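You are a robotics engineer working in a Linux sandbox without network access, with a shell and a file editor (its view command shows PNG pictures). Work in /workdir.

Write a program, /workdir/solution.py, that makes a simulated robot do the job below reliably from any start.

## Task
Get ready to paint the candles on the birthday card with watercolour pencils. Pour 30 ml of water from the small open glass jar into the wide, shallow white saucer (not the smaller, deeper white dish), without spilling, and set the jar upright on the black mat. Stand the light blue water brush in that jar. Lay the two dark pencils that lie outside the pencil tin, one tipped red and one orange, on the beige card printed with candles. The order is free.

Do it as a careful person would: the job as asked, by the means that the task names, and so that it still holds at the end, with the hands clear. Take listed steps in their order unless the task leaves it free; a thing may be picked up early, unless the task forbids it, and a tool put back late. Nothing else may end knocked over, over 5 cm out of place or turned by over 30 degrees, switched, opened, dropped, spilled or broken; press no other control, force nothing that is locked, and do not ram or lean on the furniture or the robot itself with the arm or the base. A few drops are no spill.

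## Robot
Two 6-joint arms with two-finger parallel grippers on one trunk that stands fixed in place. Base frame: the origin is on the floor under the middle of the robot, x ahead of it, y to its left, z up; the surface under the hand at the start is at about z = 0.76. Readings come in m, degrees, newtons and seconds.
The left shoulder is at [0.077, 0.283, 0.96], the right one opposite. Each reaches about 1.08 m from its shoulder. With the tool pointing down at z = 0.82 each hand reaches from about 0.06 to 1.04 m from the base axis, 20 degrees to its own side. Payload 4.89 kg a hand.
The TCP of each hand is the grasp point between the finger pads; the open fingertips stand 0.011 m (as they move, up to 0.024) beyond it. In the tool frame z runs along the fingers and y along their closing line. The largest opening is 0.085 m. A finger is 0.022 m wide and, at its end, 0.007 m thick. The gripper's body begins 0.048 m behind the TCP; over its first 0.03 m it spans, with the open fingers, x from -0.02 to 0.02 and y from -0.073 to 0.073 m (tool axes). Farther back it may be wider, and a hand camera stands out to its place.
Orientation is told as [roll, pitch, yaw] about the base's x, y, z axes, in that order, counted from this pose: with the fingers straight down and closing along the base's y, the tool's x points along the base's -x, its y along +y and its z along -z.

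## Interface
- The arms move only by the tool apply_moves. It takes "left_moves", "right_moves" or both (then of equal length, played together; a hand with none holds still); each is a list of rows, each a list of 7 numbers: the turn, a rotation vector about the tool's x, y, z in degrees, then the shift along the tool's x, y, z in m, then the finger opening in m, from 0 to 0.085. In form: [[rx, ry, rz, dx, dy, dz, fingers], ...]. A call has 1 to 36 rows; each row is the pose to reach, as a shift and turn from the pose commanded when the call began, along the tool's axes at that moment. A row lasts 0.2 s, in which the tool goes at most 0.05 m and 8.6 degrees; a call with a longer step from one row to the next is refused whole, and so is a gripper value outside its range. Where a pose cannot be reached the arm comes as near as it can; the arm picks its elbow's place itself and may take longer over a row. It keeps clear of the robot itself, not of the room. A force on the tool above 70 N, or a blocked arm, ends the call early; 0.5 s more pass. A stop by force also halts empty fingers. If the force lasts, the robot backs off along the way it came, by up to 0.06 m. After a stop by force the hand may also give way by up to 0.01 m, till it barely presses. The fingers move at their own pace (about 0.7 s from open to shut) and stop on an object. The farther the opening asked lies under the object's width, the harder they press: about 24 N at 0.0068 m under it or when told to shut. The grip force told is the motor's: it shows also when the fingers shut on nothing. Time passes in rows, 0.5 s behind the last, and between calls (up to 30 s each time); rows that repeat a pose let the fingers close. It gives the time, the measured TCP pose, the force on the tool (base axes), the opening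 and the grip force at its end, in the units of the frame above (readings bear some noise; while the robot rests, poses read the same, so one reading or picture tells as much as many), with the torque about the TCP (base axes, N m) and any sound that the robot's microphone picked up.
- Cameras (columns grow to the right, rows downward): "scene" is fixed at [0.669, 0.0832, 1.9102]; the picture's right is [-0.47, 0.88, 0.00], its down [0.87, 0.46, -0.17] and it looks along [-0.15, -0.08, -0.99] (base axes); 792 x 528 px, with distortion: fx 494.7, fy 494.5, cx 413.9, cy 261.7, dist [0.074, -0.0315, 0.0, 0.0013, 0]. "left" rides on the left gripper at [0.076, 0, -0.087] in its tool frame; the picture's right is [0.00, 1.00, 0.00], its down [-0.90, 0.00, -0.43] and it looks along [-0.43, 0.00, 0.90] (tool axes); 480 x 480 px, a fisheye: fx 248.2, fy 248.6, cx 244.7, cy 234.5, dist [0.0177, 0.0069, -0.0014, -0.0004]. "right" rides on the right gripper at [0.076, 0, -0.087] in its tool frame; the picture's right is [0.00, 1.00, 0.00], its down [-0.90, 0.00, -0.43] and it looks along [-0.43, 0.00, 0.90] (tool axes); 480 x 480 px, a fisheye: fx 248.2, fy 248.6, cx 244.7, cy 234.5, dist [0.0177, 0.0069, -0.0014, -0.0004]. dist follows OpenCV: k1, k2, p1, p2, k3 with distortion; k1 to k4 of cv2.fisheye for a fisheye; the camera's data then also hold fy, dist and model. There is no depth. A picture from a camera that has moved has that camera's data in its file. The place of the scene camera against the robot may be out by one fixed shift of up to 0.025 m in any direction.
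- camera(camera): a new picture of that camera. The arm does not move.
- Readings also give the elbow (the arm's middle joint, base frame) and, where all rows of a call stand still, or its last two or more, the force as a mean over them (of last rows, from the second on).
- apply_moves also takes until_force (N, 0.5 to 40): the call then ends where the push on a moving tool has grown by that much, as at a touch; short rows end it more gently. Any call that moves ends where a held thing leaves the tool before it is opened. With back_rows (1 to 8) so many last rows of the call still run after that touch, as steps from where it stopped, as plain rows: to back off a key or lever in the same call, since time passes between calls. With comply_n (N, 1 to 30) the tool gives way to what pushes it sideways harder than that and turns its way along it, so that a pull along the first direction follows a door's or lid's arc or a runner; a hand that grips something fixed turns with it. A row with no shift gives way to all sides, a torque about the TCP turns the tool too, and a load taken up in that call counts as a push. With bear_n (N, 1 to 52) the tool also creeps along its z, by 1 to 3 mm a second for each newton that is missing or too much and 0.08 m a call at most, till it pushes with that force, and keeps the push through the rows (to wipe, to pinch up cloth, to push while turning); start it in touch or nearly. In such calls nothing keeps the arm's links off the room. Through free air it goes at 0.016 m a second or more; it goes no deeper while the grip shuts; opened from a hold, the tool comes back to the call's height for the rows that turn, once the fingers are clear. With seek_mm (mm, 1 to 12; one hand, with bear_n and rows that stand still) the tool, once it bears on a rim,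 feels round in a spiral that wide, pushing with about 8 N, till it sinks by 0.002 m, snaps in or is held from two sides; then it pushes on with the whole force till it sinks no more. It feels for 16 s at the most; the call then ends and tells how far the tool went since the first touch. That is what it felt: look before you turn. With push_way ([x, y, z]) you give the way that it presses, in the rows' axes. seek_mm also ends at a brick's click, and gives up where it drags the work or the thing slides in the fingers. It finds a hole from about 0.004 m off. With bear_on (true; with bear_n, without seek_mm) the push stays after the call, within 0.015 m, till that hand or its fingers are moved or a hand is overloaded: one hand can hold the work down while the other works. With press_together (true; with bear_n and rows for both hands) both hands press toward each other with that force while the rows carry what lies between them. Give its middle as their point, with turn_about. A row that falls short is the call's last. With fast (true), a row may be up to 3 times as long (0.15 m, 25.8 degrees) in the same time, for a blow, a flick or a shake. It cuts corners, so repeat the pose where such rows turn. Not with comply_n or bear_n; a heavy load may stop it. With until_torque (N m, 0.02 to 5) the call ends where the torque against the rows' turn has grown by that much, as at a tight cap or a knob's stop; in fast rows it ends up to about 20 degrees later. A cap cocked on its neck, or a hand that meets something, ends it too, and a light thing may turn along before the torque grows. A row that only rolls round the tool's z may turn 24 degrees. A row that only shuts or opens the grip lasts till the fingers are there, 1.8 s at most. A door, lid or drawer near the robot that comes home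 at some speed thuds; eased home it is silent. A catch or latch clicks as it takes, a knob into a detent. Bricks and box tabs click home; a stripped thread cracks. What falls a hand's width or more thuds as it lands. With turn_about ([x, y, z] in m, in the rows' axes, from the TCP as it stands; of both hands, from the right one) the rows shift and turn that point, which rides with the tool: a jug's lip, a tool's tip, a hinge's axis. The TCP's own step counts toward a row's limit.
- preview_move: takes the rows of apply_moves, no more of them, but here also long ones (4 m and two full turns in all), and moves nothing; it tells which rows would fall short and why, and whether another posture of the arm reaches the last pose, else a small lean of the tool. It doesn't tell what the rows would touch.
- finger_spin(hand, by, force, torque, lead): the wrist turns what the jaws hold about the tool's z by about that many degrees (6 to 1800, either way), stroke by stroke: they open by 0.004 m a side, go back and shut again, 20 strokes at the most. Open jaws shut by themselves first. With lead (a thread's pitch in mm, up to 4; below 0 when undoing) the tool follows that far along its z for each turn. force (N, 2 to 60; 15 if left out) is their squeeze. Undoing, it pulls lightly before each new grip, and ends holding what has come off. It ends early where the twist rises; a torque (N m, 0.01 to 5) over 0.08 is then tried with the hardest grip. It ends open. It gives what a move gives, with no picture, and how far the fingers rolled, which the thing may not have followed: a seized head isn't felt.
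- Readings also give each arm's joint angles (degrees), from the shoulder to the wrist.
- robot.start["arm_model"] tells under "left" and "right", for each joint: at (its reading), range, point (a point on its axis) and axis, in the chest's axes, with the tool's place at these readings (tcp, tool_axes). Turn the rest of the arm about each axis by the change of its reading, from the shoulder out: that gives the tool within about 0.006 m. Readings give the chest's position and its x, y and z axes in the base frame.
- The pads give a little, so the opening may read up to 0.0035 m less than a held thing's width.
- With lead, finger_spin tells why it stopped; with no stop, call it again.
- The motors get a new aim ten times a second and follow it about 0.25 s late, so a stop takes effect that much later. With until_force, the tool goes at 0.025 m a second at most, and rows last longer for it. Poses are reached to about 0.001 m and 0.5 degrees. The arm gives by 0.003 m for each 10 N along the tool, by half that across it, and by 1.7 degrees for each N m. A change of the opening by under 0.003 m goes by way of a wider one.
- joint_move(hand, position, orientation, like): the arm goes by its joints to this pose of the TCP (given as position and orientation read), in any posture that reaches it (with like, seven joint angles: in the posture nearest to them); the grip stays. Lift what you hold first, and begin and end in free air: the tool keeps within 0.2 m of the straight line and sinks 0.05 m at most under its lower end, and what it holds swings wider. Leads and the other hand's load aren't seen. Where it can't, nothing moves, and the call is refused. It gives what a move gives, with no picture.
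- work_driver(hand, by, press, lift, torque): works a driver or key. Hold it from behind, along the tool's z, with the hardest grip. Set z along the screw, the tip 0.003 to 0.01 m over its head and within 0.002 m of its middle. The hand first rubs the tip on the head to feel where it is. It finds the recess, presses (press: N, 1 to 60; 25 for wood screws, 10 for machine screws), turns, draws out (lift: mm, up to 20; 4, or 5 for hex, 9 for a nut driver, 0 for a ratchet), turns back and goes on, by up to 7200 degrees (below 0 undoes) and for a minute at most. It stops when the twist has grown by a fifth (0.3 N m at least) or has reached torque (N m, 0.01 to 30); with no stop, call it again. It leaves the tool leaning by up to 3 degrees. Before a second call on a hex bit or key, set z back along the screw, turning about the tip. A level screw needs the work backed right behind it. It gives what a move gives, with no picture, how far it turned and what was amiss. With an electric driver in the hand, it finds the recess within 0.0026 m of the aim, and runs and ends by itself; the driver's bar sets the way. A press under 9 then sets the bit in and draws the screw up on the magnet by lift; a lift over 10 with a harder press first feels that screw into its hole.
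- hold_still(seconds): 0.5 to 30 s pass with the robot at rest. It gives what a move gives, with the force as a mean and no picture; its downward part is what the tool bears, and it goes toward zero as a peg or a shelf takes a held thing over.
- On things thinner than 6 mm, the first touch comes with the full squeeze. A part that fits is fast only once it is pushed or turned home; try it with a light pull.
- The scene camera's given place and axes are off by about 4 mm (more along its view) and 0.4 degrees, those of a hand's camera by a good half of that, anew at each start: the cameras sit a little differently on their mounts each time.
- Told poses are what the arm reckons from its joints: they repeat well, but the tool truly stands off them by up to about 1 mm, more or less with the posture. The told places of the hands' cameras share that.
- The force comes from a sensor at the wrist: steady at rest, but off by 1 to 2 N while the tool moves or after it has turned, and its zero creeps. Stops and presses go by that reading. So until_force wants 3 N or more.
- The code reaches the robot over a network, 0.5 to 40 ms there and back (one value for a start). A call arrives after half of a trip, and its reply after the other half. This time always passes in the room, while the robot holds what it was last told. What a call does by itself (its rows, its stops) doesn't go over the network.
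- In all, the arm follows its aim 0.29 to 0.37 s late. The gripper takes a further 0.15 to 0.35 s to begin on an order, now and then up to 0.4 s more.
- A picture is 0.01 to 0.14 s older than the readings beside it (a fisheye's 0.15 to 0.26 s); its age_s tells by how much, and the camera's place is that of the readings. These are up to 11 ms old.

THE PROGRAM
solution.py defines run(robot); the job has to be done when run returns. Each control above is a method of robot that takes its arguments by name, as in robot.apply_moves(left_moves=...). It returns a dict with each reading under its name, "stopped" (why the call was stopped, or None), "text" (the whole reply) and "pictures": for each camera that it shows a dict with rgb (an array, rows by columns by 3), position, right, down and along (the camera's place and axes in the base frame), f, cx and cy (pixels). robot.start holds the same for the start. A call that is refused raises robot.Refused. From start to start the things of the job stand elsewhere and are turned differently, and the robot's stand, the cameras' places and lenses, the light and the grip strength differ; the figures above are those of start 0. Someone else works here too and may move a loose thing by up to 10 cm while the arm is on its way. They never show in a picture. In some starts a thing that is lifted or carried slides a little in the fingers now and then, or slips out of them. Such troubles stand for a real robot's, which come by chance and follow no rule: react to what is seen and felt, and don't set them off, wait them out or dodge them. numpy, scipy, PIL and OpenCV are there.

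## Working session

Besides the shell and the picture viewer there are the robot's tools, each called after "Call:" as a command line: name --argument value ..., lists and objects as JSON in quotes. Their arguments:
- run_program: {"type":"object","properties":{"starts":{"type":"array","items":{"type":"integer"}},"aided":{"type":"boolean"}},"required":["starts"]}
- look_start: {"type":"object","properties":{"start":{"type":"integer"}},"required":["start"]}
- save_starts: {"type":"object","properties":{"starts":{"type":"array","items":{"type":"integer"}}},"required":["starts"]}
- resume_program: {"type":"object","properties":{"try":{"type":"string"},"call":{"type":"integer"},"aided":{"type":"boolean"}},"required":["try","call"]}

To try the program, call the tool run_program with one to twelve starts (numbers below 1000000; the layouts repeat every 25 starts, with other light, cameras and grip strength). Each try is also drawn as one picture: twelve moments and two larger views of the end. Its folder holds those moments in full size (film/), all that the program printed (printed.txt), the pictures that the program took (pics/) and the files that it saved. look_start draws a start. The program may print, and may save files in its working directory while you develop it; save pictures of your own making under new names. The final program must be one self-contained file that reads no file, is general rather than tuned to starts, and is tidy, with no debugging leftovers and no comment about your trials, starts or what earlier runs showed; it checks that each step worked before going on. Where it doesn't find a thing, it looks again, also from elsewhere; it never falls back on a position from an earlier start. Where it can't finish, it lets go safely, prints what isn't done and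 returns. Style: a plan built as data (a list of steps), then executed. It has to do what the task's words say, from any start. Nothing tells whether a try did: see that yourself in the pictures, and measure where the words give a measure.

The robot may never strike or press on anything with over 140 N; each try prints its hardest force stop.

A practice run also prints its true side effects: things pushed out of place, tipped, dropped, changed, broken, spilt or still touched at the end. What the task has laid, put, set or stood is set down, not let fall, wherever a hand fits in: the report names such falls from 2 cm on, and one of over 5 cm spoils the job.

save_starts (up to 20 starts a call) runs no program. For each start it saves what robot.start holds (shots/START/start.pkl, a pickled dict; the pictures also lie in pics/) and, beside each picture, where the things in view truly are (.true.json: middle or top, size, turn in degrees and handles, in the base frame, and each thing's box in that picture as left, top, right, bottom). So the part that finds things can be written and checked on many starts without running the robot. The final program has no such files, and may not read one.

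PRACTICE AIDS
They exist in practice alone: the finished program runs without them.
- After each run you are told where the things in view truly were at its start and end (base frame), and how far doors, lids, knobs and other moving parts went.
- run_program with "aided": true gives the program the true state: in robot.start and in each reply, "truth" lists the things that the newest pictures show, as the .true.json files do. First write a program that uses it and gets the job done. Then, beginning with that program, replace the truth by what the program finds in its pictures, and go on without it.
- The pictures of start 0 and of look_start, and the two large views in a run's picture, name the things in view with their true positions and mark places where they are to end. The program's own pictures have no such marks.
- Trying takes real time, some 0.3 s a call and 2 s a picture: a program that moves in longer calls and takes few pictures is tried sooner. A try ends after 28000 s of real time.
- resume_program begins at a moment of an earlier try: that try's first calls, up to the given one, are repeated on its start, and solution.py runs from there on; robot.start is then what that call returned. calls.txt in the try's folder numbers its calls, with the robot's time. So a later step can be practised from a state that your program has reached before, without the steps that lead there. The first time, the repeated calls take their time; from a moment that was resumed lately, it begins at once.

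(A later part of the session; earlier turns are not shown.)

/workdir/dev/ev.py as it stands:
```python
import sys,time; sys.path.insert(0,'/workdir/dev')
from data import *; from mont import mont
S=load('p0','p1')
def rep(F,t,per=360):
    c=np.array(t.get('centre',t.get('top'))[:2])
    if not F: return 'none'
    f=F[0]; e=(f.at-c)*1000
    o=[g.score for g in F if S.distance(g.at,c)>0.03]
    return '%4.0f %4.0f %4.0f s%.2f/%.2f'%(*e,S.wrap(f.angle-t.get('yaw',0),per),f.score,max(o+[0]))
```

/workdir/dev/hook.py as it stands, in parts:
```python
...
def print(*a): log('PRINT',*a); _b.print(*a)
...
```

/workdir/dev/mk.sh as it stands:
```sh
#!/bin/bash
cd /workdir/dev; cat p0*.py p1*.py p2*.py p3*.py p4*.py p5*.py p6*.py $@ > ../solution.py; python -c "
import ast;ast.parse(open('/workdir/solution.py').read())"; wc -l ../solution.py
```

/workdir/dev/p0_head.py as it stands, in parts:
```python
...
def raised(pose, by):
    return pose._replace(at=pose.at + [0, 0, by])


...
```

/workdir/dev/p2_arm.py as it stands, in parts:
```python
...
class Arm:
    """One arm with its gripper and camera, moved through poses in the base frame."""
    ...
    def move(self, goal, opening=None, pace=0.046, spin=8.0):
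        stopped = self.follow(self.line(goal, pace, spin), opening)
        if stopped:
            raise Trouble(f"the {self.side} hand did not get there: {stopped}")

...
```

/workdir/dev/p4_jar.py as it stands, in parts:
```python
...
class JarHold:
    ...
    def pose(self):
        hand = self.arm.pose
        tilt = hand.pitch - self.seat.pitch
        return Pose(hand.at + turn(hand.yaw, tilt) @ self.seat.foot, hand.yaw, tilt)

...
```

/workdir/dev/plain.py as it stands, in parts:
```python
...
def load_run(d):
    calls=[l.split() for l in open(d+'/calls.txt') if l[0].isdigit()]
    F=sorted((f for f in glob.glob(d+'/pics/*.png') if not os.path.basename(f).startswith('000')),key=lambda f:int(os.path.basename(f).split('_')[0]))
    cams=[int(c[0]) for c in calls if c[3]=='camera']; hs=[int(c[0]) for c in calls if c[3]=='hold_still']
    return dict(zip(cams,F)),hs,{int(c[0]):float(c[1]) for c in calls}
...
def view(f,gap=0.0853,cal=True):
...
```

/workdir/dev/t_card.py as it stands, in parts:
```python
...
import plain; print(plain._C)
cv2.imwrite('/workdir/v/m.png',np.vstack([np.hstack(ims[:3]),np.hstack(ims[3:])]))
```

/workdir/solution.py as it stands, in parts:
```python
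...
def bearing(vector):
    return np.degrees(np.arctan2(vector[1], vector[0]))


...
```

Call:
run_program --starts '[9009,8008,3003,49,48,13013,7007,100,12012,47,21,64]'

```text
start 9009: the program ran to its end; ended at 124 s after 72 calls; force stops 0; side effects: water jar tipped; spilled 35 ml or g; spilled 5 ml, which were soaked up; water jar is still touched; something was spilt; picture: runs/046_start9009/film.png
truly, at the start (base frame, m): water jar middle [0.847, -0.047, 0.788], turned -30.0 degrees; mixing saucer middle [0.575, -0.19, 0.768], turned -90.0 degrees; craft mat top [0.738, 0.237, 0.762], turned -90.0 degrees; water brush middle [0.612, 0.172, 0.769], turned -88.0 degrees; scarlet pencil middle [0.33, 0.353, 0.763], turned -97.0 degrees; birthday card middle [0.75, 0.185, 0.763], its own corners [[0.631, 0.233, 0.763], [0.657, 0.096, 0.763], [0.869, 0.136, 0.763], [0.843, 0.273, 0.763]], 100% lying open; orange pencil middle [0.358, -0.109, 0.763], turned 175.0 degrees; brush cap middle [0.55, -0.057, 0.768], turned 10.0 degrees; scrap paper middle [0.691, 0.008, 0.763], its own corners [[0.59, 0.087, 0.763], [0.577, -0.052, 0.763], [0.792, -0.071, 0.763], [0.805, 0.068, 0.763]], 100% lying open; sponge middle [0.56, -0.32, 0.776]; heat tool switch middle [0.81, -0.282, 0.81], slid to 0.0 (shut 0.0, open 0.012); heat tool middle [0.796, -0.279, 0.783], turned -10.0 degrees; lemon pencil middle [0.638, 0.464, 0.769], turned -119.0 degrees; yellow pencil middle [0.645, 0.459, 0.769], turned -119.0 degrees; cherry pencil middle [0.667, 0.447, 0.769], turned -119.0 degrees; magenta pencil middle [0.674, 0.443, 0.769], turned -119.0 degrees
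truly, at the end (base frame, m): water jar middle [0.503, -0.349, 0.918], turned -98.0 degrees; mixing saucer middle [0.575, -0.19, 0.768], turned -90.0 degrees; craft mat top [0.738, 0.237, 0.762], turned -90.0 degrees; water brush middle [0.612, 0.172, 0.769], turned -88.0 degrees; scarlet pencil middle [0.33, 0.353, 0.763], turned -97.0 degrees; birthday card middle [0.75, 0.185, 0.763], its own corners [[0.631, 0.233, 0.763], [0.657, 0.096, 0.763], [0.869, 0.136, 0.763], [0.843, 0.273, 0.763]], 100% lying open; orange pencil middle [0.358, -0.109, 0.763], turned 175.0 degrees; sponge middle [0.56, -0.32, 0.776]; paint rag middle [0.565, -0.485, 0.762], its own corners [[0.495, -0.423, 0.76], [0.494, -0.43, 0.762], [0.498, -0.429, 0.764], [0.502, -0.425, 0.765]], 27% lying open; small spray bottle middle [0.72, -0.54, 0.872], turned -20.0 degrees; brush cap middle [0.55, -0.057, 0.768], turned 10.0 degrees; heat tool switch middle [0.81, -0.282, 0.81], slid to 0.0 (shut 0.0, open 0.012); heat tool middle [0.796, -0.279, 0.783], turned -10.0 degrees; lemon pencil middle [0.638, 0.464, 0.769], turned -119.0 degrees; heat tool cord middle [0.857, -0.411, 0.767]; yellow pencil middle [0.645, 0.459, 0.769], turned -119.0 degrees
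truly, parts that move: heat tool switch slides from 0 (shut) to 12 (open) mm: 0 at the start, 0 to 0 on the way, 0 at the end; small spray bottle trigger turns from 0 (shut) to 20 (open) degrees: -0 at the start, -0 to -0 on the way, -0 at the end
grip pitch -25.1 [15.1, 29.7, 39.9, 44.8, 47.4, 48.8, 49.9, 49.9, 48.5, 44.8, 32.7, 16.5, -0.1] {-25.2, -25.0} 33 True

start 8008: the program ran to its end; ended at 126 s after 74 calls; force stops 0; side effects: water jar tipped; spilled 39 ml or g; water jar is still touched; something was spilt; picture: runs/046_start8008/film.png
truly, at the start (base frame, m): water jar middle [0.72, -0.001, 0.789], turned -175.0 degrees; mixing saucer middle [0.504, -0.298, 0.768], turned 178.0 degrees; craft mat top [0.738, 0.137, 0.762], turned -90.0 degrees; water brush middle [0.612, 0.072, 0.769], turned -96.0 degrees; scarlet pencil middle [0.375, 0.459, 0.763], turned -24.0 degrees; birthday card middle [0.75, 0.085, 0.763], its own corners [[0.631, 0.133, 0.763], [0.657, -0.004, 0.763], [0.869, 0.036, 0.763], [0.843, 0.173, 0.763]], 100% lying open; orange pencil middle [0.397, -0.165, 0.763], turned -178.0 degrees; brush cap middle [0.55, -0.157, 0.768], turned 10.0 degrees; scrap paper middle [0.691, -0.092, 0.763], its own corners [[0.59, -0.013, 0.763], [0.577, -0.152, 0.763], [0.792, -0.171, 0.763], [0.805, -0.032, 0.763]], 100% lying open; cherry pencil middle [0.667, 0.347, 0.769], turned -119.0 degrees; magenta pencil middle [0.674, 0.343, 0.769], turned -119.0 degrees; yellow pencil middle [0.645, 0.359, 0.769], turned -119.0 degrees; crimson pencil middle [0.681, 0.34, 0.769], turned -119.0 degrees; lemon pencil middle [0.638, 0.364, 0.769], turned -119.0 degrees; violet pencil middle [0.688, 0.335, 0.769],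 turned -119.0 degrees; indigo pencil middle [0.695, 0.331, 0.769], turned -119.0 degrees
truly, at the end (base frame, m): water jar middle [0.503, -0.349, 0.915], turned 37.0 degrees; mixing saucer middle [0.504, -0.298, 0.768], turned 178.0 degrees; craft mat top [0.738, 0.137, 0.762], turned -90.0 degrees; water brush middle [0.612, 0.072, 0.769], turned -96.0 degrees; scarlet pencil middle [0.375, 0.459, 0.763], turned -24.0 degrees; birthday card middle [0.75, 0.085, 0.763], its own corners [[0.631, 0.133, 0.763], [0.657, -0.004, 0.763], [0.869, 0.036, 0.763], [0.843, 0.173, 0.763]], 100% lying open; orange pencil middle [0.397, -0.165, 0.763], turned -178.0 degrees; sponge middle [0.56, -0.42, 0.776]; brush cap middle [0.55, -0.157, 0.768], turned 10.0 degrees; paint rag middle [0.565, -0.585, 0.762], its own corners [[0.495, -0.523, 0.76], [0.494, -0.53, 0.762], [0.498, -0.529, 0.764], [0.501, -0.525, 0.765]], 27% lying open; heat tool switch middle [0.81, -0.382, 0.81], slid to 0.0 (shut 0.0, open 0.012); heat tool middle [0.796, -0.379, 0.783], turned -10.0 degrees; scrap paper middle [0.691, -0.092, 0.763], its own corners [[0.59, -0.013, 0.763], [0.577, -0.152, 0.763], [0.792, -0.171, 0.763], [0.805, -0.032, 0.763]], 100% lying open; small spray bottle middle [0.72, -0.64, 0.872], turned -20.0 degrees; pencil tin lid middle [0.625, 0.615, 0.763], turned -86.0 degrees; lemon pencil middle [0.638, 0.364, 0.769], turned -119.0 degrees
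truly, parts that move: small spray bottle trigger turns from 0 (shut) to 20 (open) degrees: -0 at the start, -0 to -0 on the way, -0 at the end; heat tool switch slides from 0 (shut) to 12 (open) mm: 0 at the start, 0 to 0 on the way, 0 at the end
grip pitch -25.0 [15.0, 29.9, 39.6, 45.2, 46.9, 48.8, 49.5, 49.5, 48.5, 44.7, 32.0, 16.5, -0.1] {-25.0} 34 True

start 3003: the program ran to its end; ended at 143 s after 84 calls; force stops 0; side effects: water jar tipped; spilled 39 ml or g; water jar is still touched; something was spilt; picture: runs/046_start3003/film.png
truly, at the start (base frame, m): water jar middle [0.957, -0.047, 0.788], turned -167.0 degrees; mixing saucer middle [0.675, -0.29, 0.768], turned -90.0 degrees; craft mat top [0.838, 0.137, 0.762], turned -90.0 degrees; water brush middle [0.712, 0.072, 0.769], turned -87.0 degrees; scarlet pencil middle [0.443, 0.263, 0.763], turned -160.0 degrees; birthday card middle [0.85, 0.085, 0.763], its own corners [[0.731, 0.133, 0.763], [0.757, -0.004, 0.763], [0.969, 0.036, 0.763], [0.943, 0.173, 0.763]], 100% lying open; orange pencil middle [0.471, -0.266, 0.763], turned 173.0 degrees; brush cap middle [0.65, -0.157, 0.768], turned 10.0 degrees; lemon pencil middle [0.738, 0.364, 0.769], turned -119.0 degrees; yellow pencil middle [0.745, 0.359, 0.769], turned -119.0 degrees; cherry pencil middle [0.767, 0.347, 0.769], turned -119.0 degrees; magenta pencil middle [0.774, 0.343, 0.769], turned -119.0 degrees; crimson pencil middle [0.781, 0.34, 0.769], turned -119.0 degrees; violet pencil middle [0.788, 0.334, 0.769], turned -119.0 degrees; indigo pencil middle [0.795, 0.331, 0.769], turned -119.0 degrees; cobalt pencil middle [0.804, 0.329, 0.769], turned -119.0 degrees
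truly, at the end (base frame, m): water jar middle [0.503, -0.35, 0.916], turned 72.0 degrees; mixing saucer middle [0.675, -0.29, 0.768], turned -90.0 degrees; craft mat top [0.838, 0.137, 0.762], turned -90.0 degrees; water brush middle [0.712, 0.072, 0.769], turned -87.0 degrees; scarlet pencil middle [0.443, 0.263, 0.763], turned -160.0 degrees; birthday card middle [0.85, 0.085, 0.763], its own corners [[0.731, 0.133, 0.763], [0.757, -0.004, 0.763], [0.969, 0.036, 0.763], [0.943, 0.173, 0.763]], 100% lying open; orange pencil middle [0.471, -0.266, 0.763], turned 173.0 degrees; sponge middle [0.66, -0.42, 0.776]; brush cap middle [0.65, -0.157, 0.768], turned 10.0 degrees; paint rag middle [0.665, -0.585, 0.762], its own corners [[0.595, -0.523, 0.76], [0.594, -0.53, 0.762], [0.598, -0.529, 0.764], [0.601, -0.525, 0.765]], 27% lying open; small spray bottle trigger middle [0.791, -0.63, 0.94], turned to -0.0 degrees (shut 0.0, open 20.0); scrap paper middle [0.791, -0.092, 0.763], its own corners [[0.69, -0.013, 0.763], [0.677, -0.152, 0.763], [0.892, -0.171, 0.763], [0.905, -0.032, 0.763]], 100% lying open; heat tool switch middle [0.91, -0.382, 0.81], slid to 0.0 (shut 0.0, open 0.012); heat tool middle [0.896, -0.379, 0.783], turned -10.0 degrees; small spray bottle middle [0.82, -0.64, 0.872], turned -20.0 degrees
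truly, parts that move: small spray bottle trigger turns from 0 (shut) to 20 (open) degrees: -0 at the start, -0 to -0 on the way, -0 at the end; heat tool switch slides from 0 (shut) to 12 (open) mm: 0 at the start, 0 to 0 on the way, 0 at the end
grip pitch -25.0 [15.1, 29.8, 40.0, 44.7, 47.2, 48.7, 49.8, 49.8, 48.5, 44.9, 32.3, 16.4, -0.0] {-24.9} 33 True

start 49: the program ran to its end; ended at 144 s after 77 calls; force stops 0; side effects: water jar tipped; spilled 40 ml or g; water jar is still touched; something was spilt; picture: runs/046_start49/film.png
truly, at the start (base frame, m): water jar middle [1.015, 0.12, 0.788], turned -106.0 degrees; mixing saucer middle [0.675, -0.14, 0.768], turned -90.0 degrees; craft mat top [0.838, 0.288, 0.762], turned -90.0 degrees; water brush middle [0.712, 0.223, 0.769], turned -83.0 degrees; scarlet pencil middle [0.513, 0.525, 0.763], turned -97.0 degrees; birthday card middle [0.85, 0.235, 0.763], its own corners [[0.731, 0.284, 0.763], [0.757, 0.146, 0.763], [0.969, 0.186, 0.763], [0.943, 0.323, 0.763]], 100% lying open; orange pencil middle [0.456, -0.095, 0.763], turned 64.0 degrees; brush cap middle [0.65, -0.007, 0.768], turned 10.0 degrees; sponge middle [0.66, -0.27, 0.776]; lemon pencil middle [0.738, 0.514, 0.769], turned -119.0 degrees; yellow pencil middle [0.745, 0.51, 0.769], turned -119.0 degrees; cherry pencil middle [0.767, 0.497, 0.769], turned -119.0 degrees; magenta pencil middle [0.774, 0.493, 0.769], turned -119.0 degrees; crimson pencil middle [0.781, 0.49, 0.769], turned -119.0 degrees; violet pencil middle [0.788, 0.485, 0.769], turned -119.0 degrees; indigo pencil middle [0.795, 0.481, 0.769], turned -119.0 degrees
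truly, at the end (base frame, m): water jar middle [0.503, 0.352, 0.917], turned -61.0 degrees; mixing saucer middle [0.675, -0.14, 0.768], turned -90.0 degrees; craft mat top [0.838, 0.288, 0.762], turned -90.0 degrees; water brush middle [0.712, 0.223, 0.769], turned -83.0 degrees; scarlet pencil middle [0.513, 0.525, 0.763], turned -97.0 degrees; birthday card middle [0.85, 0.235, 0.763], its own corners [[0.731, 0.284, 0.763], [0.757, 0.146, 0.763], [0.969, 0.186, 0.763], [0.943, 0.323, 0.763]], 100% lying open; orange pencil middle [0.456, -0.095, 0.763], turned 64.0 degrees; lemon pencil middle [0.738, 0.514, 0.769], turned -119.0 degrees; yellow pencil middle [0.745, 0.51, 0.769], turned -119.0 degrees; cherry pencil middle [0.767, 0.497, 0.769], turned -119.0 degrees; magenta pencil middle [0.774, 0.493, 0.769], turned -119.0 degrees; crimson pencil middle [0.781, 0.49, 0.769], turned -119.0 degrees; violet pencil middle [0.788, 0.485, 0.769], turned -119.0 degrees; indigo pencil middle [0.795, 0.481, 0.769], turned -119.0 degrees; cobalt pencil middle [0.804, 0.479, 0.769], turned -119.0 degrees; navy pencil middle [0.81, 0.473, 0.769], turned -119.0 degrees
truly, parts that move: small spray bottle trigger turns from 0 (shut) to 20 (open) degrees: -0 at the start, -0 to -0 on the way, -0 at the end; heat tool switch slides from 0 (shut) to 12 (open) mm: 0 at the start, 0 to 0 on the way, 0 at the end
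grip pitch -25.0 [15.1, 29.9, 39.9, 44.7, 47.1, 48.7, 49.6, 49.6, 48.6, 44.3, 32.3, 16.4, -0.1] {-24.8, -25.0} 34 True

start 48: the program ran to its end; ended at 127 s after 72 calls; force stops 0; side effects: water jar tipped; spilled 38 ml or g; water jar is still touched; something was spilt; picture: runs/046_start48/film.png
truly, at the start (base frame, m): water jar middle [0.968, -0.065, 0.788], turned 103.0 degrees; mixing saucer middle [0.725, -0.24, 0.768], turned -90.0 degrees; craft mat top [0.888, 0.187, 0.762], turned -90.0 degrees; water brush middle [0.762, 0.122, 0.769], turned -91.0 degrees; scarlet pencil middle [0.425, 0.229, 0.763], turned 63.0 degrees; birthday card middle [0.9, 0.135, 0.763], its own corners [[0.781, 0.183, 0.763], [0.807, 0.046, 0.763], [1.019, 0.086, 0.763], [0.993, 0.223, 0.763]], 100% lying open; orange pencil middle [0.508, 0.159, 0.763], turned -99.0 degrees; brush cap middle [0.7, -0.107, 0.768], turned 10.0 degrees; sponge middle [0.71, -0.37, 0.776]; lemon pencil middle [0.788, 0.414, 0.769], turned -119.0 degrees; yellow pencil middle [0.795, 0.409, 0.769], turned -119.0 degrees; cherry pencil middle [0.817, 0.397, 0.769], turned -119.0 degrees; magenta pencil middle [0.824, 0.393, 0.769], turned -119.0 degrees; crimson pencil middle [0.831, 0.39, 0.769], turned -119.0 degrees; violet pencil middle [0.838, 0.384, 0.769], turned -119.0 degrees
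truly, at the end (base frame, m): water jar middle [0.502, -0.35, 0.915], turned 100.0 degrees; mixing saucer middle [0.725, -0.24, 0.768], turned -90.0 degrees; craft mat top [0.888, 0.187, 0.762], turned -90.0 degrees; water brush middle [0.762, 0.122, 0.769], turned -91.0 degrees; scarlet pencil middle [0.425, 0.229, 0.763], turned 63.0 degrees; birthday card middle [0.9, 0.135, 0.763], its own corners [[0.781, 0.183, 0.763], [0.807, 0.046, 0.763], [1.019, 0.086, 0.763], [0.993, 0.223, 0.763]], 100% lying open; orange pencil middle [0.508, 0.159, 0.763], turned -99.0 degrees; sponge middle [0.71, -0.37, 0.776]; paint rag middle [0.715, -0.535, 0.762], its own corners [[0.645, -0.473, 0.76], [0.644, -0.48, 0.762], [0.648, -0.479, 0.764], [0.652, -0.475, 0.765]], 27% lying open; brush cap middle [0.7, -0.107, 0.768], turned 10.0 degrees; small spray bottle trigger middle [0.841, -0.58, 0.94], turned to -0.0 degrees (shut 0.0, open 20.0)
truly, parts that move: heat tool switch slides from 0 (shut) to 12 (open) mm: 0 at the start, 0 to 0 on the way, 0 at the end; small spray bottle trigger turns from 0 (shut) to 20 (open) degrees: -0 at the start, -0 to -0 on the way, -0 at the end
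grip pitch -25.2 [14.8, 29.8, 40.1, 44.6, 47.2, 48.8, 49.4, 49.8, 49.8, 48.8, 44.9, 32.7, 16.2, 0.2] {-25.2} 35 True

start 13013: the program ran to its end; ended at 128 s after 74 calls; force stops 0; side effects: water jar tipped; spilled 40 ml or g; water jar is still touched; something was spilt; picture: runs/046_start13013/film.png
truly, at the start (base frame, m): water jar middle [0.972, -0.1, 0.788], turned -16.0 degrees; mixing saucer middle [0.725, -0.29, 0.768], turned -90.0 degrees; craft mat top [0.888, 0.137, 0.762], turned -90.0 degrees; water brush middle [0.762, 0.072, 0.769], turned -91.0 degrees; scarlet pencil middle [0.474, 0.273, 0.763], turned -7.0 degrees; birthday card middle [0.9, 0.085, 0.763], its own corners [[0.781, 0.133, 0.763], [0.807, -0.004, 0.763], [1.019, 0.036, 0.763], [0.993, 0.173, 0.763]], 100% lying open; orange pencil middle [0.618, -0.27, 0.763], turned -108.0 degrees; sponge middle [0.71, -0.42, 0.776]; small spray bottle trigger middle [0.841, -0.63, 0.94], turned to -0.0 degrees (shut 0.0, open 20.0); brush cap middle [0.7, -0.157, 0.768], turned 10.0 degrees; paint rag middle [0.715, -0.585, 0.762], its own corners [[0.645, -0.523, 0.76], [0.644, -0.53, 0.762], [0.648, -0.529, 0.764], [0.651, -0.525, 0.765]], 27% lying open; heat tool switch middle [0.96, -0.382, 0.81], slid to 0.0 (shut 0.0, open 0.012); lemon pencil middle [0.788, 0.364, 0.769], turned -119.0 degrees; yellow pencil middle [0.795, 0.359, 0.769], turned -119.0 degrees; small spray bottle middle [0.87, -0.64, 0.872], turned -20.0 degrees; heat tool middle [0.946, -0.379, 0.783], turned -10.0 degrees
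truly, at the end (base frame, m): water jar middle [0.503, -0.351, 0.918], turned -120.0 degrees; mixing saucer middle [0.725, -0.29, 0.768], turned -90.0 degrees; craft mat top [0.888, 0.137, 0.762], turned -90.0 degrees; water brush middle [0.762, 0.072, 0.769], turned -91.0 degrees; scarlet pencil middle [0.474, 0.273, 0.763], turned -7.0 degrees; birthday card middle [0.9, 0.085, 0.763], its own corners [[0.781, 0.133, 0.763], [0.807, -0.004, 0.763], [1.019, 0.036, 0.763], [0.993, 0.173, 0.763]], 100% lying open; orange pencil middle [0.618, -0.27, 0.763], turned -108.0 degrees; sponge middle [0.71, -0.42, 0.776]; brush cap middle [0.7, -0.157, 0.768], turned 10.0 degrees; paint rag middle [0.715, -0.585, 0.762], its own corners [[0.645, -0.523, 0.76], [0.644, -0.53, 0.762], [0.648, -0.529, 0.764], [0.651, -0.525, 0.765]], 27% lying open; small spray bottle trigger middle [0.841, -0.63, 0.94], turned to -0.0 degrees (shut 0.0, open 20.0)
truly, parts that move: small spray bottle trigger turns from 0 (shut) to 20 (open) degrees: -0 at the start, -0 to -0 on the way, -0 at the end; heat tool switch slides from 0 (shut) to 12 (open) mm: 0 at the start, 0 to 0 on the way, 0 at the end
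grip pitch -24.9 [15.0, 29.7, 40.0, 44.9, 47.1, 48.7, 49.2, 50.3, 50.3, 48.8, 45.1, 32.3, 16.6, 0.2] {-25.0} 36 True

start 7007: the program ran to its end; ended at 123 s after 68 calls; force stops 0; side effects: water jar tipped; spilled 39 ml or g; water jar is still touched; something was spilt; picture: runs/046_start7007/film.png
truly, at the start (base frame, m): water jar middle [0.796, -0.229, 0.788], turned 134.0 degrees; mixing saucer middle [0.625, -0.34, 0.768], turned -90.0 degrees; craft mat top [0.788, 0.087, 0.762], turned -90.0 degrees; water brush middle [0.662, 0.022, 0.769], turned -95.0 degrees; scarlet pencil middle [0.364, 0.308, 0.763], turned -21.0 degrees; birthday card middle [0.8, 0.035, 0.763], its own corners [[0.681, 0.083, 0.763], [0.707, -0.054, 0.763], [0.919, -0.014, 0.763], [0.893, 0.123, 0.763]], 100% lying open; orange pencil middle [0.32, 0.029, 0.763], turned -76.0 degrees; brush cap middle [0.6, -0.207, 0.768], turned 10.0 degrees; lemon pencil middle [0.688, 0.314, 0.769], turned -119.0 degrees; yellow pencil middle [0.695, 0.309, 0.769], turned -119.0 degrees; cherry pencil middle [0.717, 0.297, 0.769], turned -119.0 degrees; magenta pencil middle [0.724, 0.293, 0.769], turned -119.0 degrees; crimson pencil middle [0.731, 0.29, 0.769], turned -119.0 degrees; violet pencil middle [0.738, 0.284, 0.769], turned -119.0 degrees; indigo pencil middle [0.745, 0.281, 0.769], turned -119.0 degrees; cobalt pencil middle [0.754, 0.279, 0.769], turned -119.0 degrees
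truly, at the end (base frame, m): water jar middle [0.503, -0.35, 0.915], turned 68.0 degrees; mixing saucer middle [0.625, -0.34, 0.768], turned -90.0 degrees; craft mat top [0.788, 0.087, 0.762], turned -90.0 degrees; water brush middle [0.662, 0.022, 0.769], turned -95.0 degrees; scarlet pencil middle [0.364, 0.308, 0.763], turned -21.0 degrees; birthday card middle [0.8, 0.035, 0.763], its own corners [[0.681, 0.083, 0.763], [0.707, -0.054, 0.763], [0.919, -0.014, 0.763], [0.893, 0.123, 0.763]], 100% lying open; orange pencil middle [0.32, 0.029, 0.763], turned -76.0 degrees; sponge middle [0.61, -0.47, 0.776]; brush cap middle [0.6, -0.207, 0.768], turned 10.0 degrees; paint rag middle [0.615, -0.635, 0.762], its own corners [[0.545, -0.573, 0.76], [0.544, -0.58, 0.762], [0.548, -0.579, 0.764], [0.551, -0.575, 0.765]], 27% lying open; scrap paper middle [0.741, -0.142, 0.763], its own corners [[0.64, -0.063, 0.763], [0.627, -0.202, 0.763], [0.842, -0.221, 0.763], [0.855, -0.082, 0.763]], 100% lying open; heat tool switch middle [0.86, -0.432, 0.81], slid to 0.0 (shut 0.0, open 0.012); heat tool middle [0.846, -0.429, 0.783], turned -10.0 degrees; small spray bottle trigger middle [0.741, -0.68, 0.94], turned to -0.0 degrees (shut 0.0, open 20.0); pencil tin lid middle [0.675, 0.565, 0.763], turned -86.0 degrees; chipboard gift tag middle [0.61, 0.735, 0.761], turned -82.0 degrees
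truly, parts that move: small spray bottle trigger turns from 0 (shut) to 20 (open) degrees: -0 at the start, -0 to -0 on the way, -0 at the end; heat tool switch slides from 0 (shut) to 12 (open) mm: 0 at the start, 0 to 0 on the way, 0 at the end
grip pitch -25.4 [14.7, 30.1, 39.8, 44.9, 47.0, 48.9, 49.2, 50.0, 50.0, 49.0, 45.0, 32.5, 16.4, 0.1] {-25.2} 35 True

start 100: the program ran to its end; ended at 127 s after 74 calls; force stops 0; side effects: water jar tipped; spilled 40 ml or g; water jar is still touched; something was spilt; picture: runs/046_start100/film.png
truly, at the start (base frame, m): water jar middle [0.925, -0.035, 0.788], turned 70.0 degrees; mixing saucer middle [0.675, -0.29, 0.768], turned -90.0 degrees; craft mat top [0.838, 0.137, 0.762], turned -90.0 degrees; water brush middle [0.712, 0.072, 0.769], turned -91.0 degrees; scarlet pencil middle [0.397, 0.289, 0.763], turned -60.0 degrees; birthday card middle [0.85, 0.085, 0.763], its own corners [[0.731, 0.133, 0.763], [0.757, -0.004, 0.763], [0.969, 0.036, 0.763], [0.943, 0.173, 0.763]], 100% lying open; orange pencil middle [0.403, -0.167, 0.763], turned -86.0 degrees; lemon pencil middle [0.738, 0.364, 0.769], turned -119.0 degrees; yellow pencil middle [0.745, 0.359, 0.769], turned -119.0 degrees; cherry pencil middle [0.767, 0.347, 0.769], turned -119.0 degrees; magenta pencil middle [0.774, 0.343, 0.769], turned -119.0 degrees; crimson pencil middle [0.781, 0.34, 0.769], turned -119.0 degrees; violet pencil middle [0.788, 0.334, 0.769], turned -119.0 degrees; indigo pencil middle [0.795, 0.331, 0.769], turned -119.0 degrees; cobalt pencil middle [0.804, 0.329, 0.769], turned -119.0 degrees; navy pencil middle [0.81, 0.323, 0.769], turned -119.0 degrees
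truly, at the end (base frame, m): water jar middle [0.503, -0.35, 0.914], turned 103.0 degrees; mixing saucer middle [0.675, -0.29, 0.768], turned -90.0 degrees; craft mat top [0.838, 0.137, 0.762], turned -90.0 degrees; water brush middle [0.712, 0.072, 0.769], turned -91.0 degrees; scarlet pencil middle [0.397, 0.289, 0.763], turned -60.0 degrees; birthday card middle [0.85, 0.085, 0.763], its own corners [[0.731, 0.133, 0.763], [0.757, -0.004, 0.763], [0.969, 0.036, 0.763], [0.943, 0.173, 0.763]], 100% lying open; orange pencil middle [0.403, -0.167, 0.763], turned -86.0 degrees; sponge middle [0.66, -0.42, 0.776]; brush cap middle [0.65, -0.157, 0.768], turned 10.0 degrees; paint rag middle [0.665, -0.585, 0.762], its own corners [[0.595, -0.523, 0.76], [0.594, -0.53, 0.762], [0.598, -0.529, 0.764], [0.601, -0.525, 0.765]], 27% lying open; scrap paper middle [0.791, -0.092, 0.763], its own corners [[0.69, -0.013, 0.763], [0.677, -0.152, 0.763], [0.892, -0.171, 0.763], [0.905, -0.032, 0.763]], 100% lying open; heat tool switch middle [0.91, -0.382, 0.81], slid to 0.0 (shut 0.0, open 0.012); heat tool middle [0.896, -0.379, 0.783], turned -10.0 degrees; small spray bottle middle [0.82, -0.64, 0.872], turned -20.0 degrees
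truly, parts that move: small spray bottle trigger turns from 0 (shut) to 20 (open) degrees: -0 at the start, -0 to -0 on the way, -0 at the end; heat tool switch slides from 0 (shut) to 12 (open) mm: 0 at the start, 0 to 0 on the way, 0 at the end
grip pitch -24.7 [15.1, 30.0, 39.7, 44.4, 47.1, 48.7, 49.7, 49.7, 48.6, 44.8, 32.0, 16.3, 0.1] {-24.8, -25.1} 34 True

start 12012: the program ran to its end; ended at 135 s after 78 calls; force stops 0; side effects: water jar tipped; spilled 34 ml or g; water jar is still touched; something was spilt; picture: runs/046_start12012/film.png
truly, at the start (base frame, m): water jar middle [0.976, -0.027, 0.788], turned 79.0 degrees; mixing saucer middle [0.625, -0.24, 0.768], turned -90.0 degrees; craft mat top [0.788, 0.187, 0.762], turned -90.0 degrees; water brush middle [0.662, 0.123, 0.769], turned -82.0 degrees; scarlet pencil middle [0.455, 0.367, 0.763], turned 16.0 degrees; birthday card middle [0.8, 0.135, 0.763], its own corners [[0.681, 0.184, 0.763], [0.707, 0.046, 0.763], [0.919, 0.086, 0.763], [0.893, 0.223, 0.763]], 100% lying open; orange pencil middle [0.46, 0.089, 0.763], turned 82.0 degrees; brush cap middle [0.6, -0.107, 0.768], turned 10.0 degrees; lemon pencil middle [0.688, 0.414, 0.769], turned -119.0 degrees; yellow pencil middle [0.695, 0.41, 0.769], turned -119.0 degrees; cherry pencil middle [0.717, 0.397, 0.769], turned -119.0 degrees; magenta pencil middle [0.724, 0.393, 0.769], turned -119.0 degrees; crimson pencil middle [0.731, 0.39, 0.769], turned -119.0 degrees; violet pencil middle [0.738, 0.385, 0.769], turned -119.0 degrees; indigo pencil middle [0.745, 0.381, 0.769], turned -119.0 degrees; cobalt pencil middle [0.754, 0.379, 0.769], turned -119.0 degrees
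truly, at the end (base frame, m): water jar middle [0.503, -0.35, 0.916], turned 104.0 degrees; mixing saucer middle [0.625, -0.24, 0.768], turned -90.0 degrees; craft mat top [0.788, 0.187, 0.762], turned -90.0 degrees; water brush middle [0.662, 0.123, 0.769], turned -82.0 degrees; scarlet pencil middle [0.455, 0.367, 0.763], turned 16.0 degrees; birthday card middle [0.8, 0.135, 0.763], its own corners [[0.681, 0.184, 0.763], [0.707, 0.046, 0.763], [0.919, 0.086, 0.763], [0.893, 0.223, 0.763]], 100% lying open; orange pencil middle [0.46, 0.089, 0.763], turned 82.0 degrees; sponge middle [0.61, -0.37, 0.776]; paint rag middle [0.615, -0.535, 0.762], its own corners [[0.545, -0.473, 0.76], [0.544, -0.48, 0.762], [0.548, -0.479, 0.764], [0.552, -0.475, 0.765]], 27% lying open; brush cap middle [0.6, -0.107, 0.768], turned 10.0 degrees; small spray bottle middle [0.77, -0.59, 0.872], turned -20.0 degrees; heat tool switch middle [0.86, -0.332, 0.81], slid to 0.0 (shut 0.0, open 0.012); heat tool middle [0.846, -0.329, 0.783], turned -10.0 degrees; scrap paper middle [0.741, -0.042, 0.763], its own corners [[0.64, 0.038, 0.763], [0.627, -0.102, 0.763], [0.843, -0.121, 0.763], [0.855, 0.018, 0.763]], 100% lying open; lemon pencil middle [0.688, 0.414, 0.769], turned -119.0 degrees; pencil tin lid middle [0.675, 0.665, 0.763], turned -86.0 degrees
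truly, parts that move: small spray bottle trigger turns from 0 (shut) to 20 (open) degrees: -0 at the start, -0 to -0 on the way, -0 at the end; heat tool switch slides from 0 (shut) to 12 (open) mm: 0 at the start, 0 to 0 on the way, 0 at the end
grip pitch -25.0 [15.0, 30.2, 39.8, 44.2, 46.9, 48.6, 49.3, 49.7, 49.7, 48.6, 44.9, 32.3, 16.4, 0.0] {-24.5, -25.0} 36 True

start 47: the program ran to its end; ended at 117 s after 64 calls; force stops 0; side effects: water jar tipped; spilled 39 ml or g; water jar is still touched; something was spilt; picture: runs/046_start47/film.png
truly, at the start (base frame, m): water jar middle [0.678, -0.124, 0.788], turned -89.0 degrees; mixing saucer middle [0.575, -0.24, 0.768], turned -90.0 degrees; craft mat top [0.738, 0.187, 0.762], turned -90.0 degrees; water brush middle [0.612, 0.122, 0.769], turned -98.0 degrees; scarlet pencil middle [0.47, 0.102, 0.763], turned -68.0 degrees; birthday card middle [0.75, 0.135, 0.763], its own corners [[0.631, 0.183, 0.763], [0.657, 0.046, 0.763], [0.869, 0.086, 0.763], [0.843, 0.223, 0.763]], 100% lying open; orange pencil middle [0.404, -0.025, 0.763], turned -167.0 degrees; small spray bottle trigger middle [0.691, -0.58, 0.94], turned to -0.0 degrees (shut 0.0, open 20.0); sponge middle [0.56, -0.37, 0.776]; heat tool switch middle [0.81, -0.332, 0.81], slid to 0.0 (shut 0.0, open 0.012); magenta pencil middle [0.674, 0.393, 0.769], turned -119.0 degrees; violet pencil middle [0.688, 0.385, 0.769], turned -119.0 degrees; cherry pencil middle [0.667, 0.397, 0.769], turned -119.0 degrees; crimson pencil middle [0.681, 0.39, 0.769], turned -119.0 degrees; indigo pencil middle [0.695, 0.381, 0.769], turned -119.0 degrees; yellow pencil middle [0.645, 0.409, 0.769], turned -119.0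 degrees
truly, at the end (base frame, m): water jar middle [0.503, -0.35, 0.915], turned -81.0 degrees; mixing saucer middle [0.575, -0.24, 0.768], turned -90.0 degrees; craft mat top [0.738, 0.187, 0.762], turned -90.0 degrees; water brush middle [0.612, 0.122, 0.769], turned -98.0 degrees; scarlet pencil middle [0.47, 0.102, 0.763], turned -68.0 degrees; birthday card middle [0.75, 0.135, 0.763], its own corners [[0.631, 0.183, 0.763], [0.657, 0.046, 0.763], [0.869, 0.086, 0.763], [0.843, 0.223, 0.763]], 100% lying open; orange pencil middle [0.404, -0.025, 0.763], turned -167.0 degrees; sponge middle [0.56, -0.37, 0.776]; paint rag middle [0.565, -0.535, 0.762], its own corners [[0.495, -0.473, 0.76], [0.494, -0.48, 0.762], [0.498, -0.479, 0.764], [0.502, -0.475, 0.765]], 27% lying open; brush cap middle [0.55, -0.107, 0.768], turned 10.0 degrees; small spray bottle trigger middle [0.691, -0.58, 0.94], turned to -0.0 degrees (shut 0.0, open 20.0); heat tool switch middle [0.81, -0.332, 0.81], slid to 0.0 (shut 0.0, open 0.012); small spray bottle middle [0.72, -0.59, 0.872], turned -20.0 degrees; heat tool middle [0.796, -0.329, 0.783], turned -10.0 degrees; scrap paper middle [0.691, -0.042, 0.763], its own corners [[0.59, 0.037, 0.763], [0.577, -0.102, 0.763], [0.792, -0.121, 0.763], [0.805, 0.018, 0.763]], 100% lying open; lemon pencil middle [0.638, 0.414, 0.769], turned -119.0 degrees
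truly, parts that move: small spray bottle trigger turns from 0 (shut) to 20 (open) degrees: -0 at the start, -0 to -0 on the way, -0 at the end; heat tool switch slides from 0 (shut) to 12 (open) mm: 0 at the start, 0 to 0 on the way, 0 at the end
grip pitch -24.9 [14.8, 30.1, 39.9, 44.5, 46.8, 48.3, 49.4, 49.4, 48.5, 44.7, 32.3, 16.8, -0.0] {-24.5, -25.0} 34 True

start 21: the program ran to its end; ended at 129 s after 76 calls; force stops 0; side effects: water jar tipped; spilled 36 ml or g; water jar is still touched; something was spilt; picture: runs/046_start21/film.png
truly, at the start (base frame, m): water jar middle [0.935, -0.075, 0.788], turned 57.0 degrees; mixing saucer middle [0.625, -0.24, 0.768], turned -90.0 degrees; craft mat top [0.788, 0.187, 0.762], turned -90.0 degrees; water brush middle [0.662, 0.122, 0.769], turned -85.0 degrees; scarlet pencil middle [0.415, 0.247, 0.763], turned -71.0 degrees; birthday card middle [0.8, 0.135, 0.763], its own corners [[0.681, 0.183, 0.763], [0.707, 0.046, 0.763], [0.919, 0.086, 0.763], [0.893, 0.223, 0.763]], 100% lying open; orange pencil middle [0.343, 0.067, 0.763], turned -67.0 degrees; lemon pencil middle [0.688, 0.414, 0.769], turned -119.0 degrees; yellow pencil middle [0.695, 0.409, 0.769], turned -119.0 degrees; cherry pencil middle [0.717, 0.397, 0.769], turned -119.0 degrees; magenta pencil middle [0.724, 0.393, 0.769], turned -119.0 degrees; crimson pencil middle [0.731, 0.39, 0.769], turned -119.0 degrees; violet pencil middle [0.738, 0.384, 0.769], turned -119.0 degrees; indigo pencil middle [0.745, 0.381, 0.769], turned -119.0 degrees; cobalt pencil middle [0.754, 0.379, 0.769], turned -119.0 degrees; navy pencil middle [0.76, 0.373, 0.769], turned -119.0 degrees
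truly, at the end (base frame, m): water jar middle [0.504, -0.35, 0.918], turned 116.0 degrees; mixing saucer middle [0.625, -0.24, 0.768], turned -90.0 degrees; craft mat top [0.788, 0.187, 0.762], turned -90.0 degrees; water brush middle [0.662, 0.122, 0.769], turned -85.0 degrees; scarlet pencil middle [0.415, 0.247, 0.763], turned -71.0 degrees; birthday card middle [0.8, 0.135, 0.763], its own corners [[0.681, 0.183, 0.763], [0.707, 0.046, 0.763], [0.919, 0.086, 0.763], [0.893, 0.223, 0.763]], 100% lying open; orange pencil middle [0.343, 0.067, 0.763], turned -67.0 degrees; sponge middle [0.61, -0.37, 0.776]; paint rag middle [0.615, -0.535, 0.762], its own corners [[0.545, -0.473, 0.76], [0.544, -0.48, 0.762], [0.548, -0.479, 0.764], [0.552, -0.475, 0.765]], 27% lying open; brush cap middle [0.6, -0.107, 0.768], turned 10.0 degrees; small spray bottle middle [0.77, -0.59, 0.872], turned -20.0 degrees; heat tool switch middle [0.86, -0.332, 0.81], slid to 0.0 (shut 0.0, open 0.012); heat tool middle [0.846, -0.329, 0.783], turned -10.0 degrees; scrap paper middle [0.741, -0.042, 0.763], its own corners [[0.64, 0.037, 0.763], [0.627, -0.102, 0.763], [0.842, -0.121, 0.763], [0.855, 0.018, 0.763]], 100% lying open; lemon pencil middle [0.688, 0.414, 0.769], turned -119.0 degrees; pencil tin lid middle [0.675, 0.665, 0.763], turned -86.0 degrees
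truly, parts that move: small spray bottle trigger turns from 0 (shut) to 20 (open) degrees: -0 at the start, -0 to -0 on the way, -0 at the end; heat tool switch slides from 0 (shut) to 12 (open) mm: 0 at the start, 0 to 0 on the way, 0 at the end
grip pitch -25.1 [14.8, 29.9, 39.8, 44.9, 47.0, 48.8, 49.3, 50.0, 50.0, 48.9, 45.0, 32.4, 16.4, -0.1] {-25.0} 35 True

start 64: the program ran to its end; ended at 198 s after 115 calls; force stops 0; side effects: water jar tipped; spilled 35 ml or g; water jar is still touched; something was spilt; picture: runs/046_start64/film.png
truly, at the start (base frame, m): water jar middle [0.978, 0.002, 0.788], turned -88.0 degrees; mixing saucer middle [0.638, -0.24, 0.768], turned 74.0 degrees; craft mat top [0.788, 0.187, 0.762], turned -90.0 degrees; water brush middle [0.662, 0.122, 0.769], turned -82.0 degrees; scarlet pencil middle [0.407, 0.346, 0.763], turned 172.0 degrees; birthday card middle [0.8, 0.135, 0.763], its own corners [[0.681, 0.183, 0.763], [0.707, 0.046, 0.763], [0.919, 0.086, 0.763], [0.893, 0.223, 0.763]], 100% lying open; orange pencil middle [0.479, 0.107, 0.763], turned 142.0 degrees; brush cap middle [0.6, -0.107, 0.768], turned 10.0 degrees; lemon pencil middle [0.688, 0.414, 0.769], turned -119.0 degrees; yellow pencil middle [0.695, 0.409, 0.769], turned -119.0 degrees; cherry pencil middle [0.717, 0.397, 0.769], turned -119.0 degrees; magenta pencil middle [0.724, 0.393, 0.769], turned -119.0 degrees; crimson pencil middle [0.731, 0.39, 0.769], turned -119.0 degrees; sponge middle [0.61, -0.37, 0.776]; violet pencil middle [0.738, 0.384, 0.769], turned -119.0 degrees; indigo pencil middle [0.745, 0.381, 0.769], turned -119.0 degrees
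truly, at the end (base frame, m): water jar middle [0.504, -0.35, 0.916], turned -91.0 degrees; mixing saucer middle [0.638, -0.24, 0.768], turned 74.0 degrees; craft mat top [0.788, 0.187, 0.762], turned -90.0 degrees; water brush middle [0.662, 0.122, 0.769], turned -82.0 degrees; scarlet pencil middle [0.407, 0.346, 0.763], turned 172.0 degrees; birthday card middle [0.8, 0.135, 0.763], its own corners [[0.681, 0.183, 0.763], [0.707, 0.046, 0.763], [0.919, 0.086, 0.763], [0.893, 0.223, 0.763]], 100% lying open; orange pencil middle [0.479, 0.107, 0.763], turned 142.0 degrees; sponge middle [0.61, -0.37, 0.776]; paint rag middle [0.615, -0.535, 0.762], its own corners [[0.545, -0.473, 0.76], [0.544, -0.48, 0.762], [0.548, -0.479, 0.764], [0.552, -0.475, 0.765]], 27% lying open; brush cap middle [0.6, -0.107, 0.768], turned 10.0 degrees; small spray bottle middle [0.77, -0.59, 0.872], turned -20.0 degrees; heat tool switch middle [0.86, -0.332, 0.81], slid to 0.0 (shut 0.0, open 0.012); heat tool middle [0.846, -0.329, 0.783], turned -10.0 degrees; scrap paper middle [0.741, -0.042, 0.763], its own corners [[0.64, 0.037, 0.763], [0.627, -0.102, 0.763], [0.842, -0.121, 0.763], [0.855, 0.018, 0.763]], 100% lying open; lemon pencil middle [0.688, 0.414, 0.769], turned -119.0 degrees; pencil tin lid middle [0.675, 0.665, 0.763], turned -86.0 degrees
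truly, parts that move: small spray bottle trigger turns from 0 (shut) to 20 (open) degrees: -0 at the start, -0 to -0 on the way, -0 at the end; heat tool switch slides from 0 (shut) to 12 (open) mm: 0 at the start, 0 to 0 on the way, 0 at the end
grip pitch -24.9 [15.1, 29.8, 39.6, 44.7, 46.9, 48.5, 49.4, 49.4, 48.7, 44.5, 32.2, 16.5, -0.2] {-24.6, -25.0} 35 True
```

```bash
cd /workdir/dev; cp final_042.py ../solution.py; cat > t_see.py <<'E'
from plain import *
rows=[]
for s in (12012,21,64,100,13013):
    d=f'/workdir/runs/046_start{s}'; F,hs,T=load_run(d); h=hs[0]; ims=[]
    for n in sorted(F):
        if h-11<=n<=h+5:
            v=view(F[n],cal=False); Q=v.tool_axes; t=S.bearing([-Q[2,2],Q[2,0]])+25
            i=cv2.imread(F[n])[210:410,140:355].copy(); cv2.putText(i,'%d %.1f'%(s,t),(5,14),0,0.5,(0,255,255),1); ims.append(i)
    rows.append(np.hstack(ims))
cv2.imwrite('/workdir/v/m.png',np.vstack(rows))
E
python t_see.py
```

```text
(no output)
```

View /workdir/v/m.png

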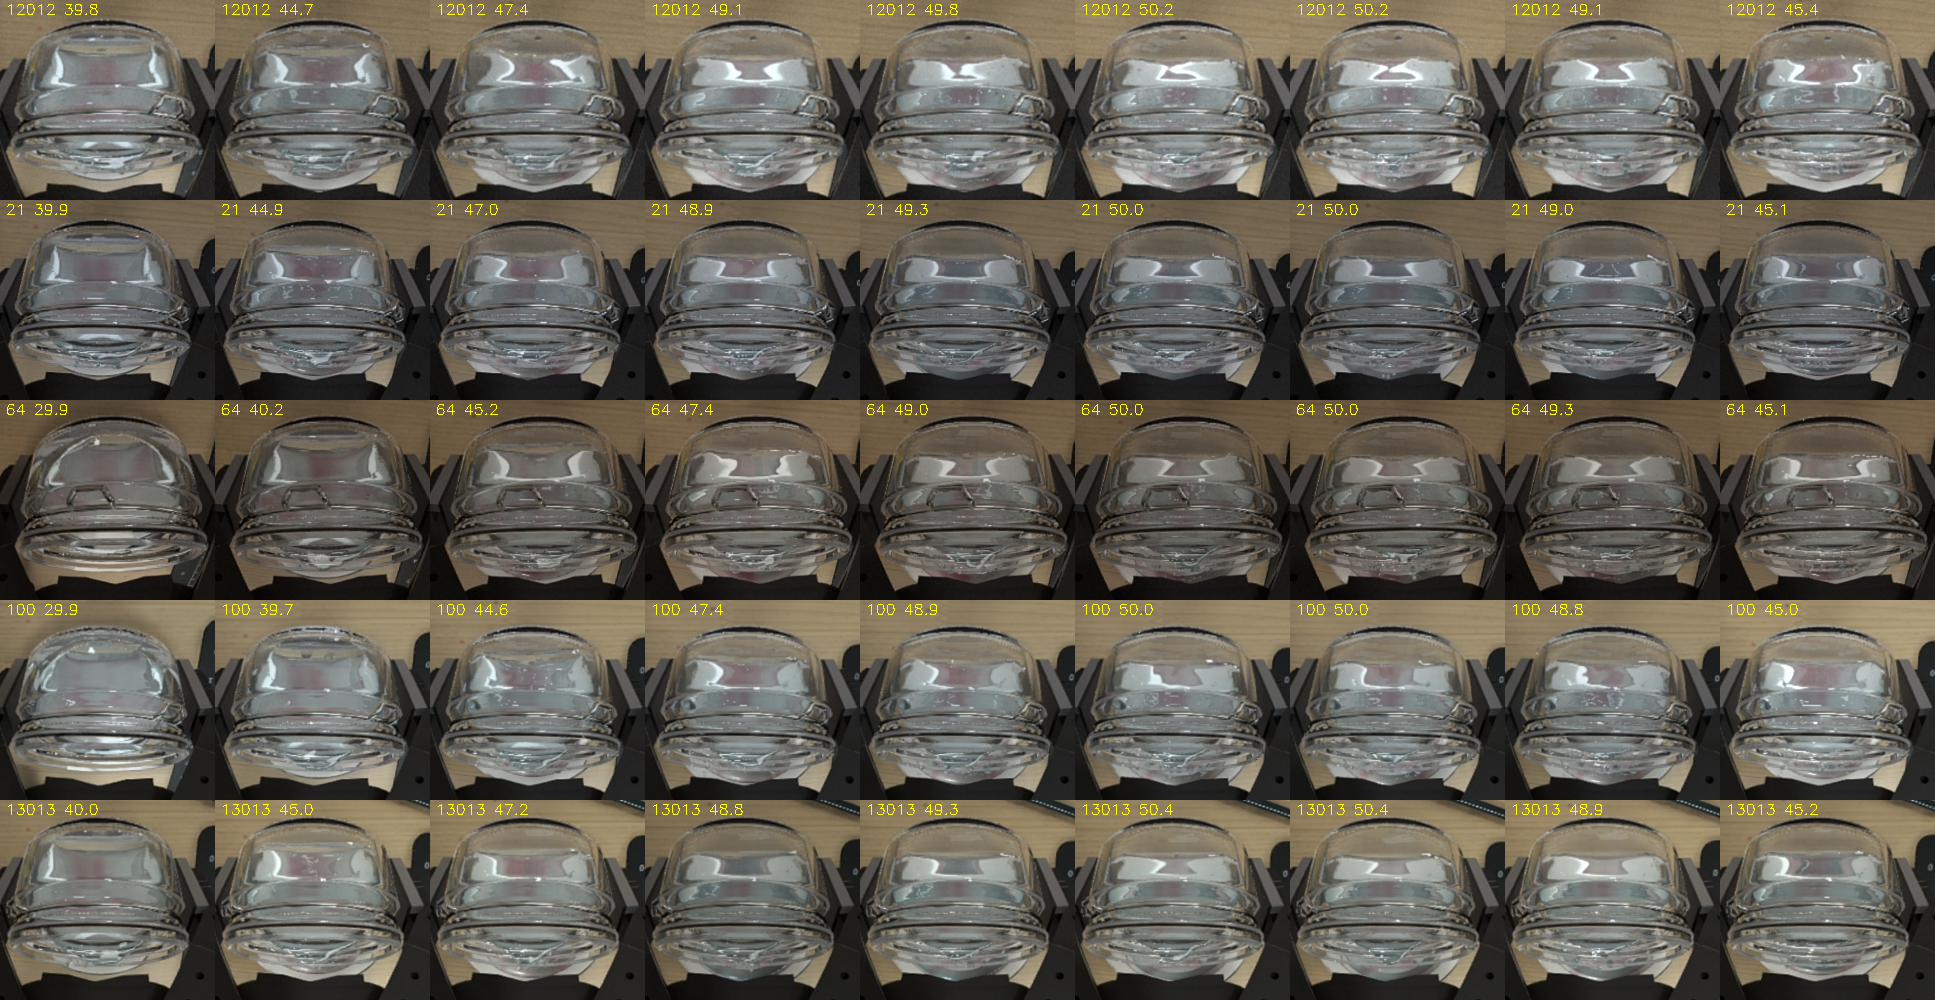

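```bash
cd /workdir/dev; grep hold_still ../runs/046_start{12012,21,64}/calls.txt; cat > dump2.py <<'E'


def run(robot):
    side='right' if robot.start['right_finger_gap']<0.08 else 'left'
    a=Arm(robot,side); a.opening=0.0; p0=a.pose
    a._adopt_reading=lambda share:None
    def go(t,spin):
        a.move(p0._replace(pitch=t-25,at=p0.at+[0,0,max(0,39-t)*0.0002]),pace=0.005,spin=spin); r=a.reading
        print(t,r[side+'_orientation'],np.round((r[side+'_position']-p0.at)*1000,1),end=' | ')
    for t,spin in ((44.8,0.6),(47,0.3),(48.7,0.25),(49.7,0.25)): go(t,spin)
    robot.hold_still(seconds=2)
    for t,spin in ((48.7,0.35),(45,1),(30,2),(0,3)): go(t,spin)
    print(a.reading[side+'_grasp_force'],a.gap)
    a.move(raised(a.pose,0.1),pace=0.02)
    a.move(a.pose._replace(at=np.array([0.45,-0.3,0.92])),pace=0.03); a.move(a.pose._replace(pitch=85),spin=3); robot.hold_still(seconds=6)
E
./mk.sh dump2.py
```

```text
../runs/046_start12012/calls.txt:62 97.8 s hold_still
../runs/046_start12012/calls.txt:78 135.1 s hold_still
../runs/046_start21/calls.txt:60 93.0 s hold_still
../runs/046_start21/calls.txt:76 129.3 s hold_still
../runs/046_start64/calls.txt:99 160.4 s hold_still
../runs/046_start64/calls.txt:115 197.6 s hold_still
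1415 ../solution.py
```

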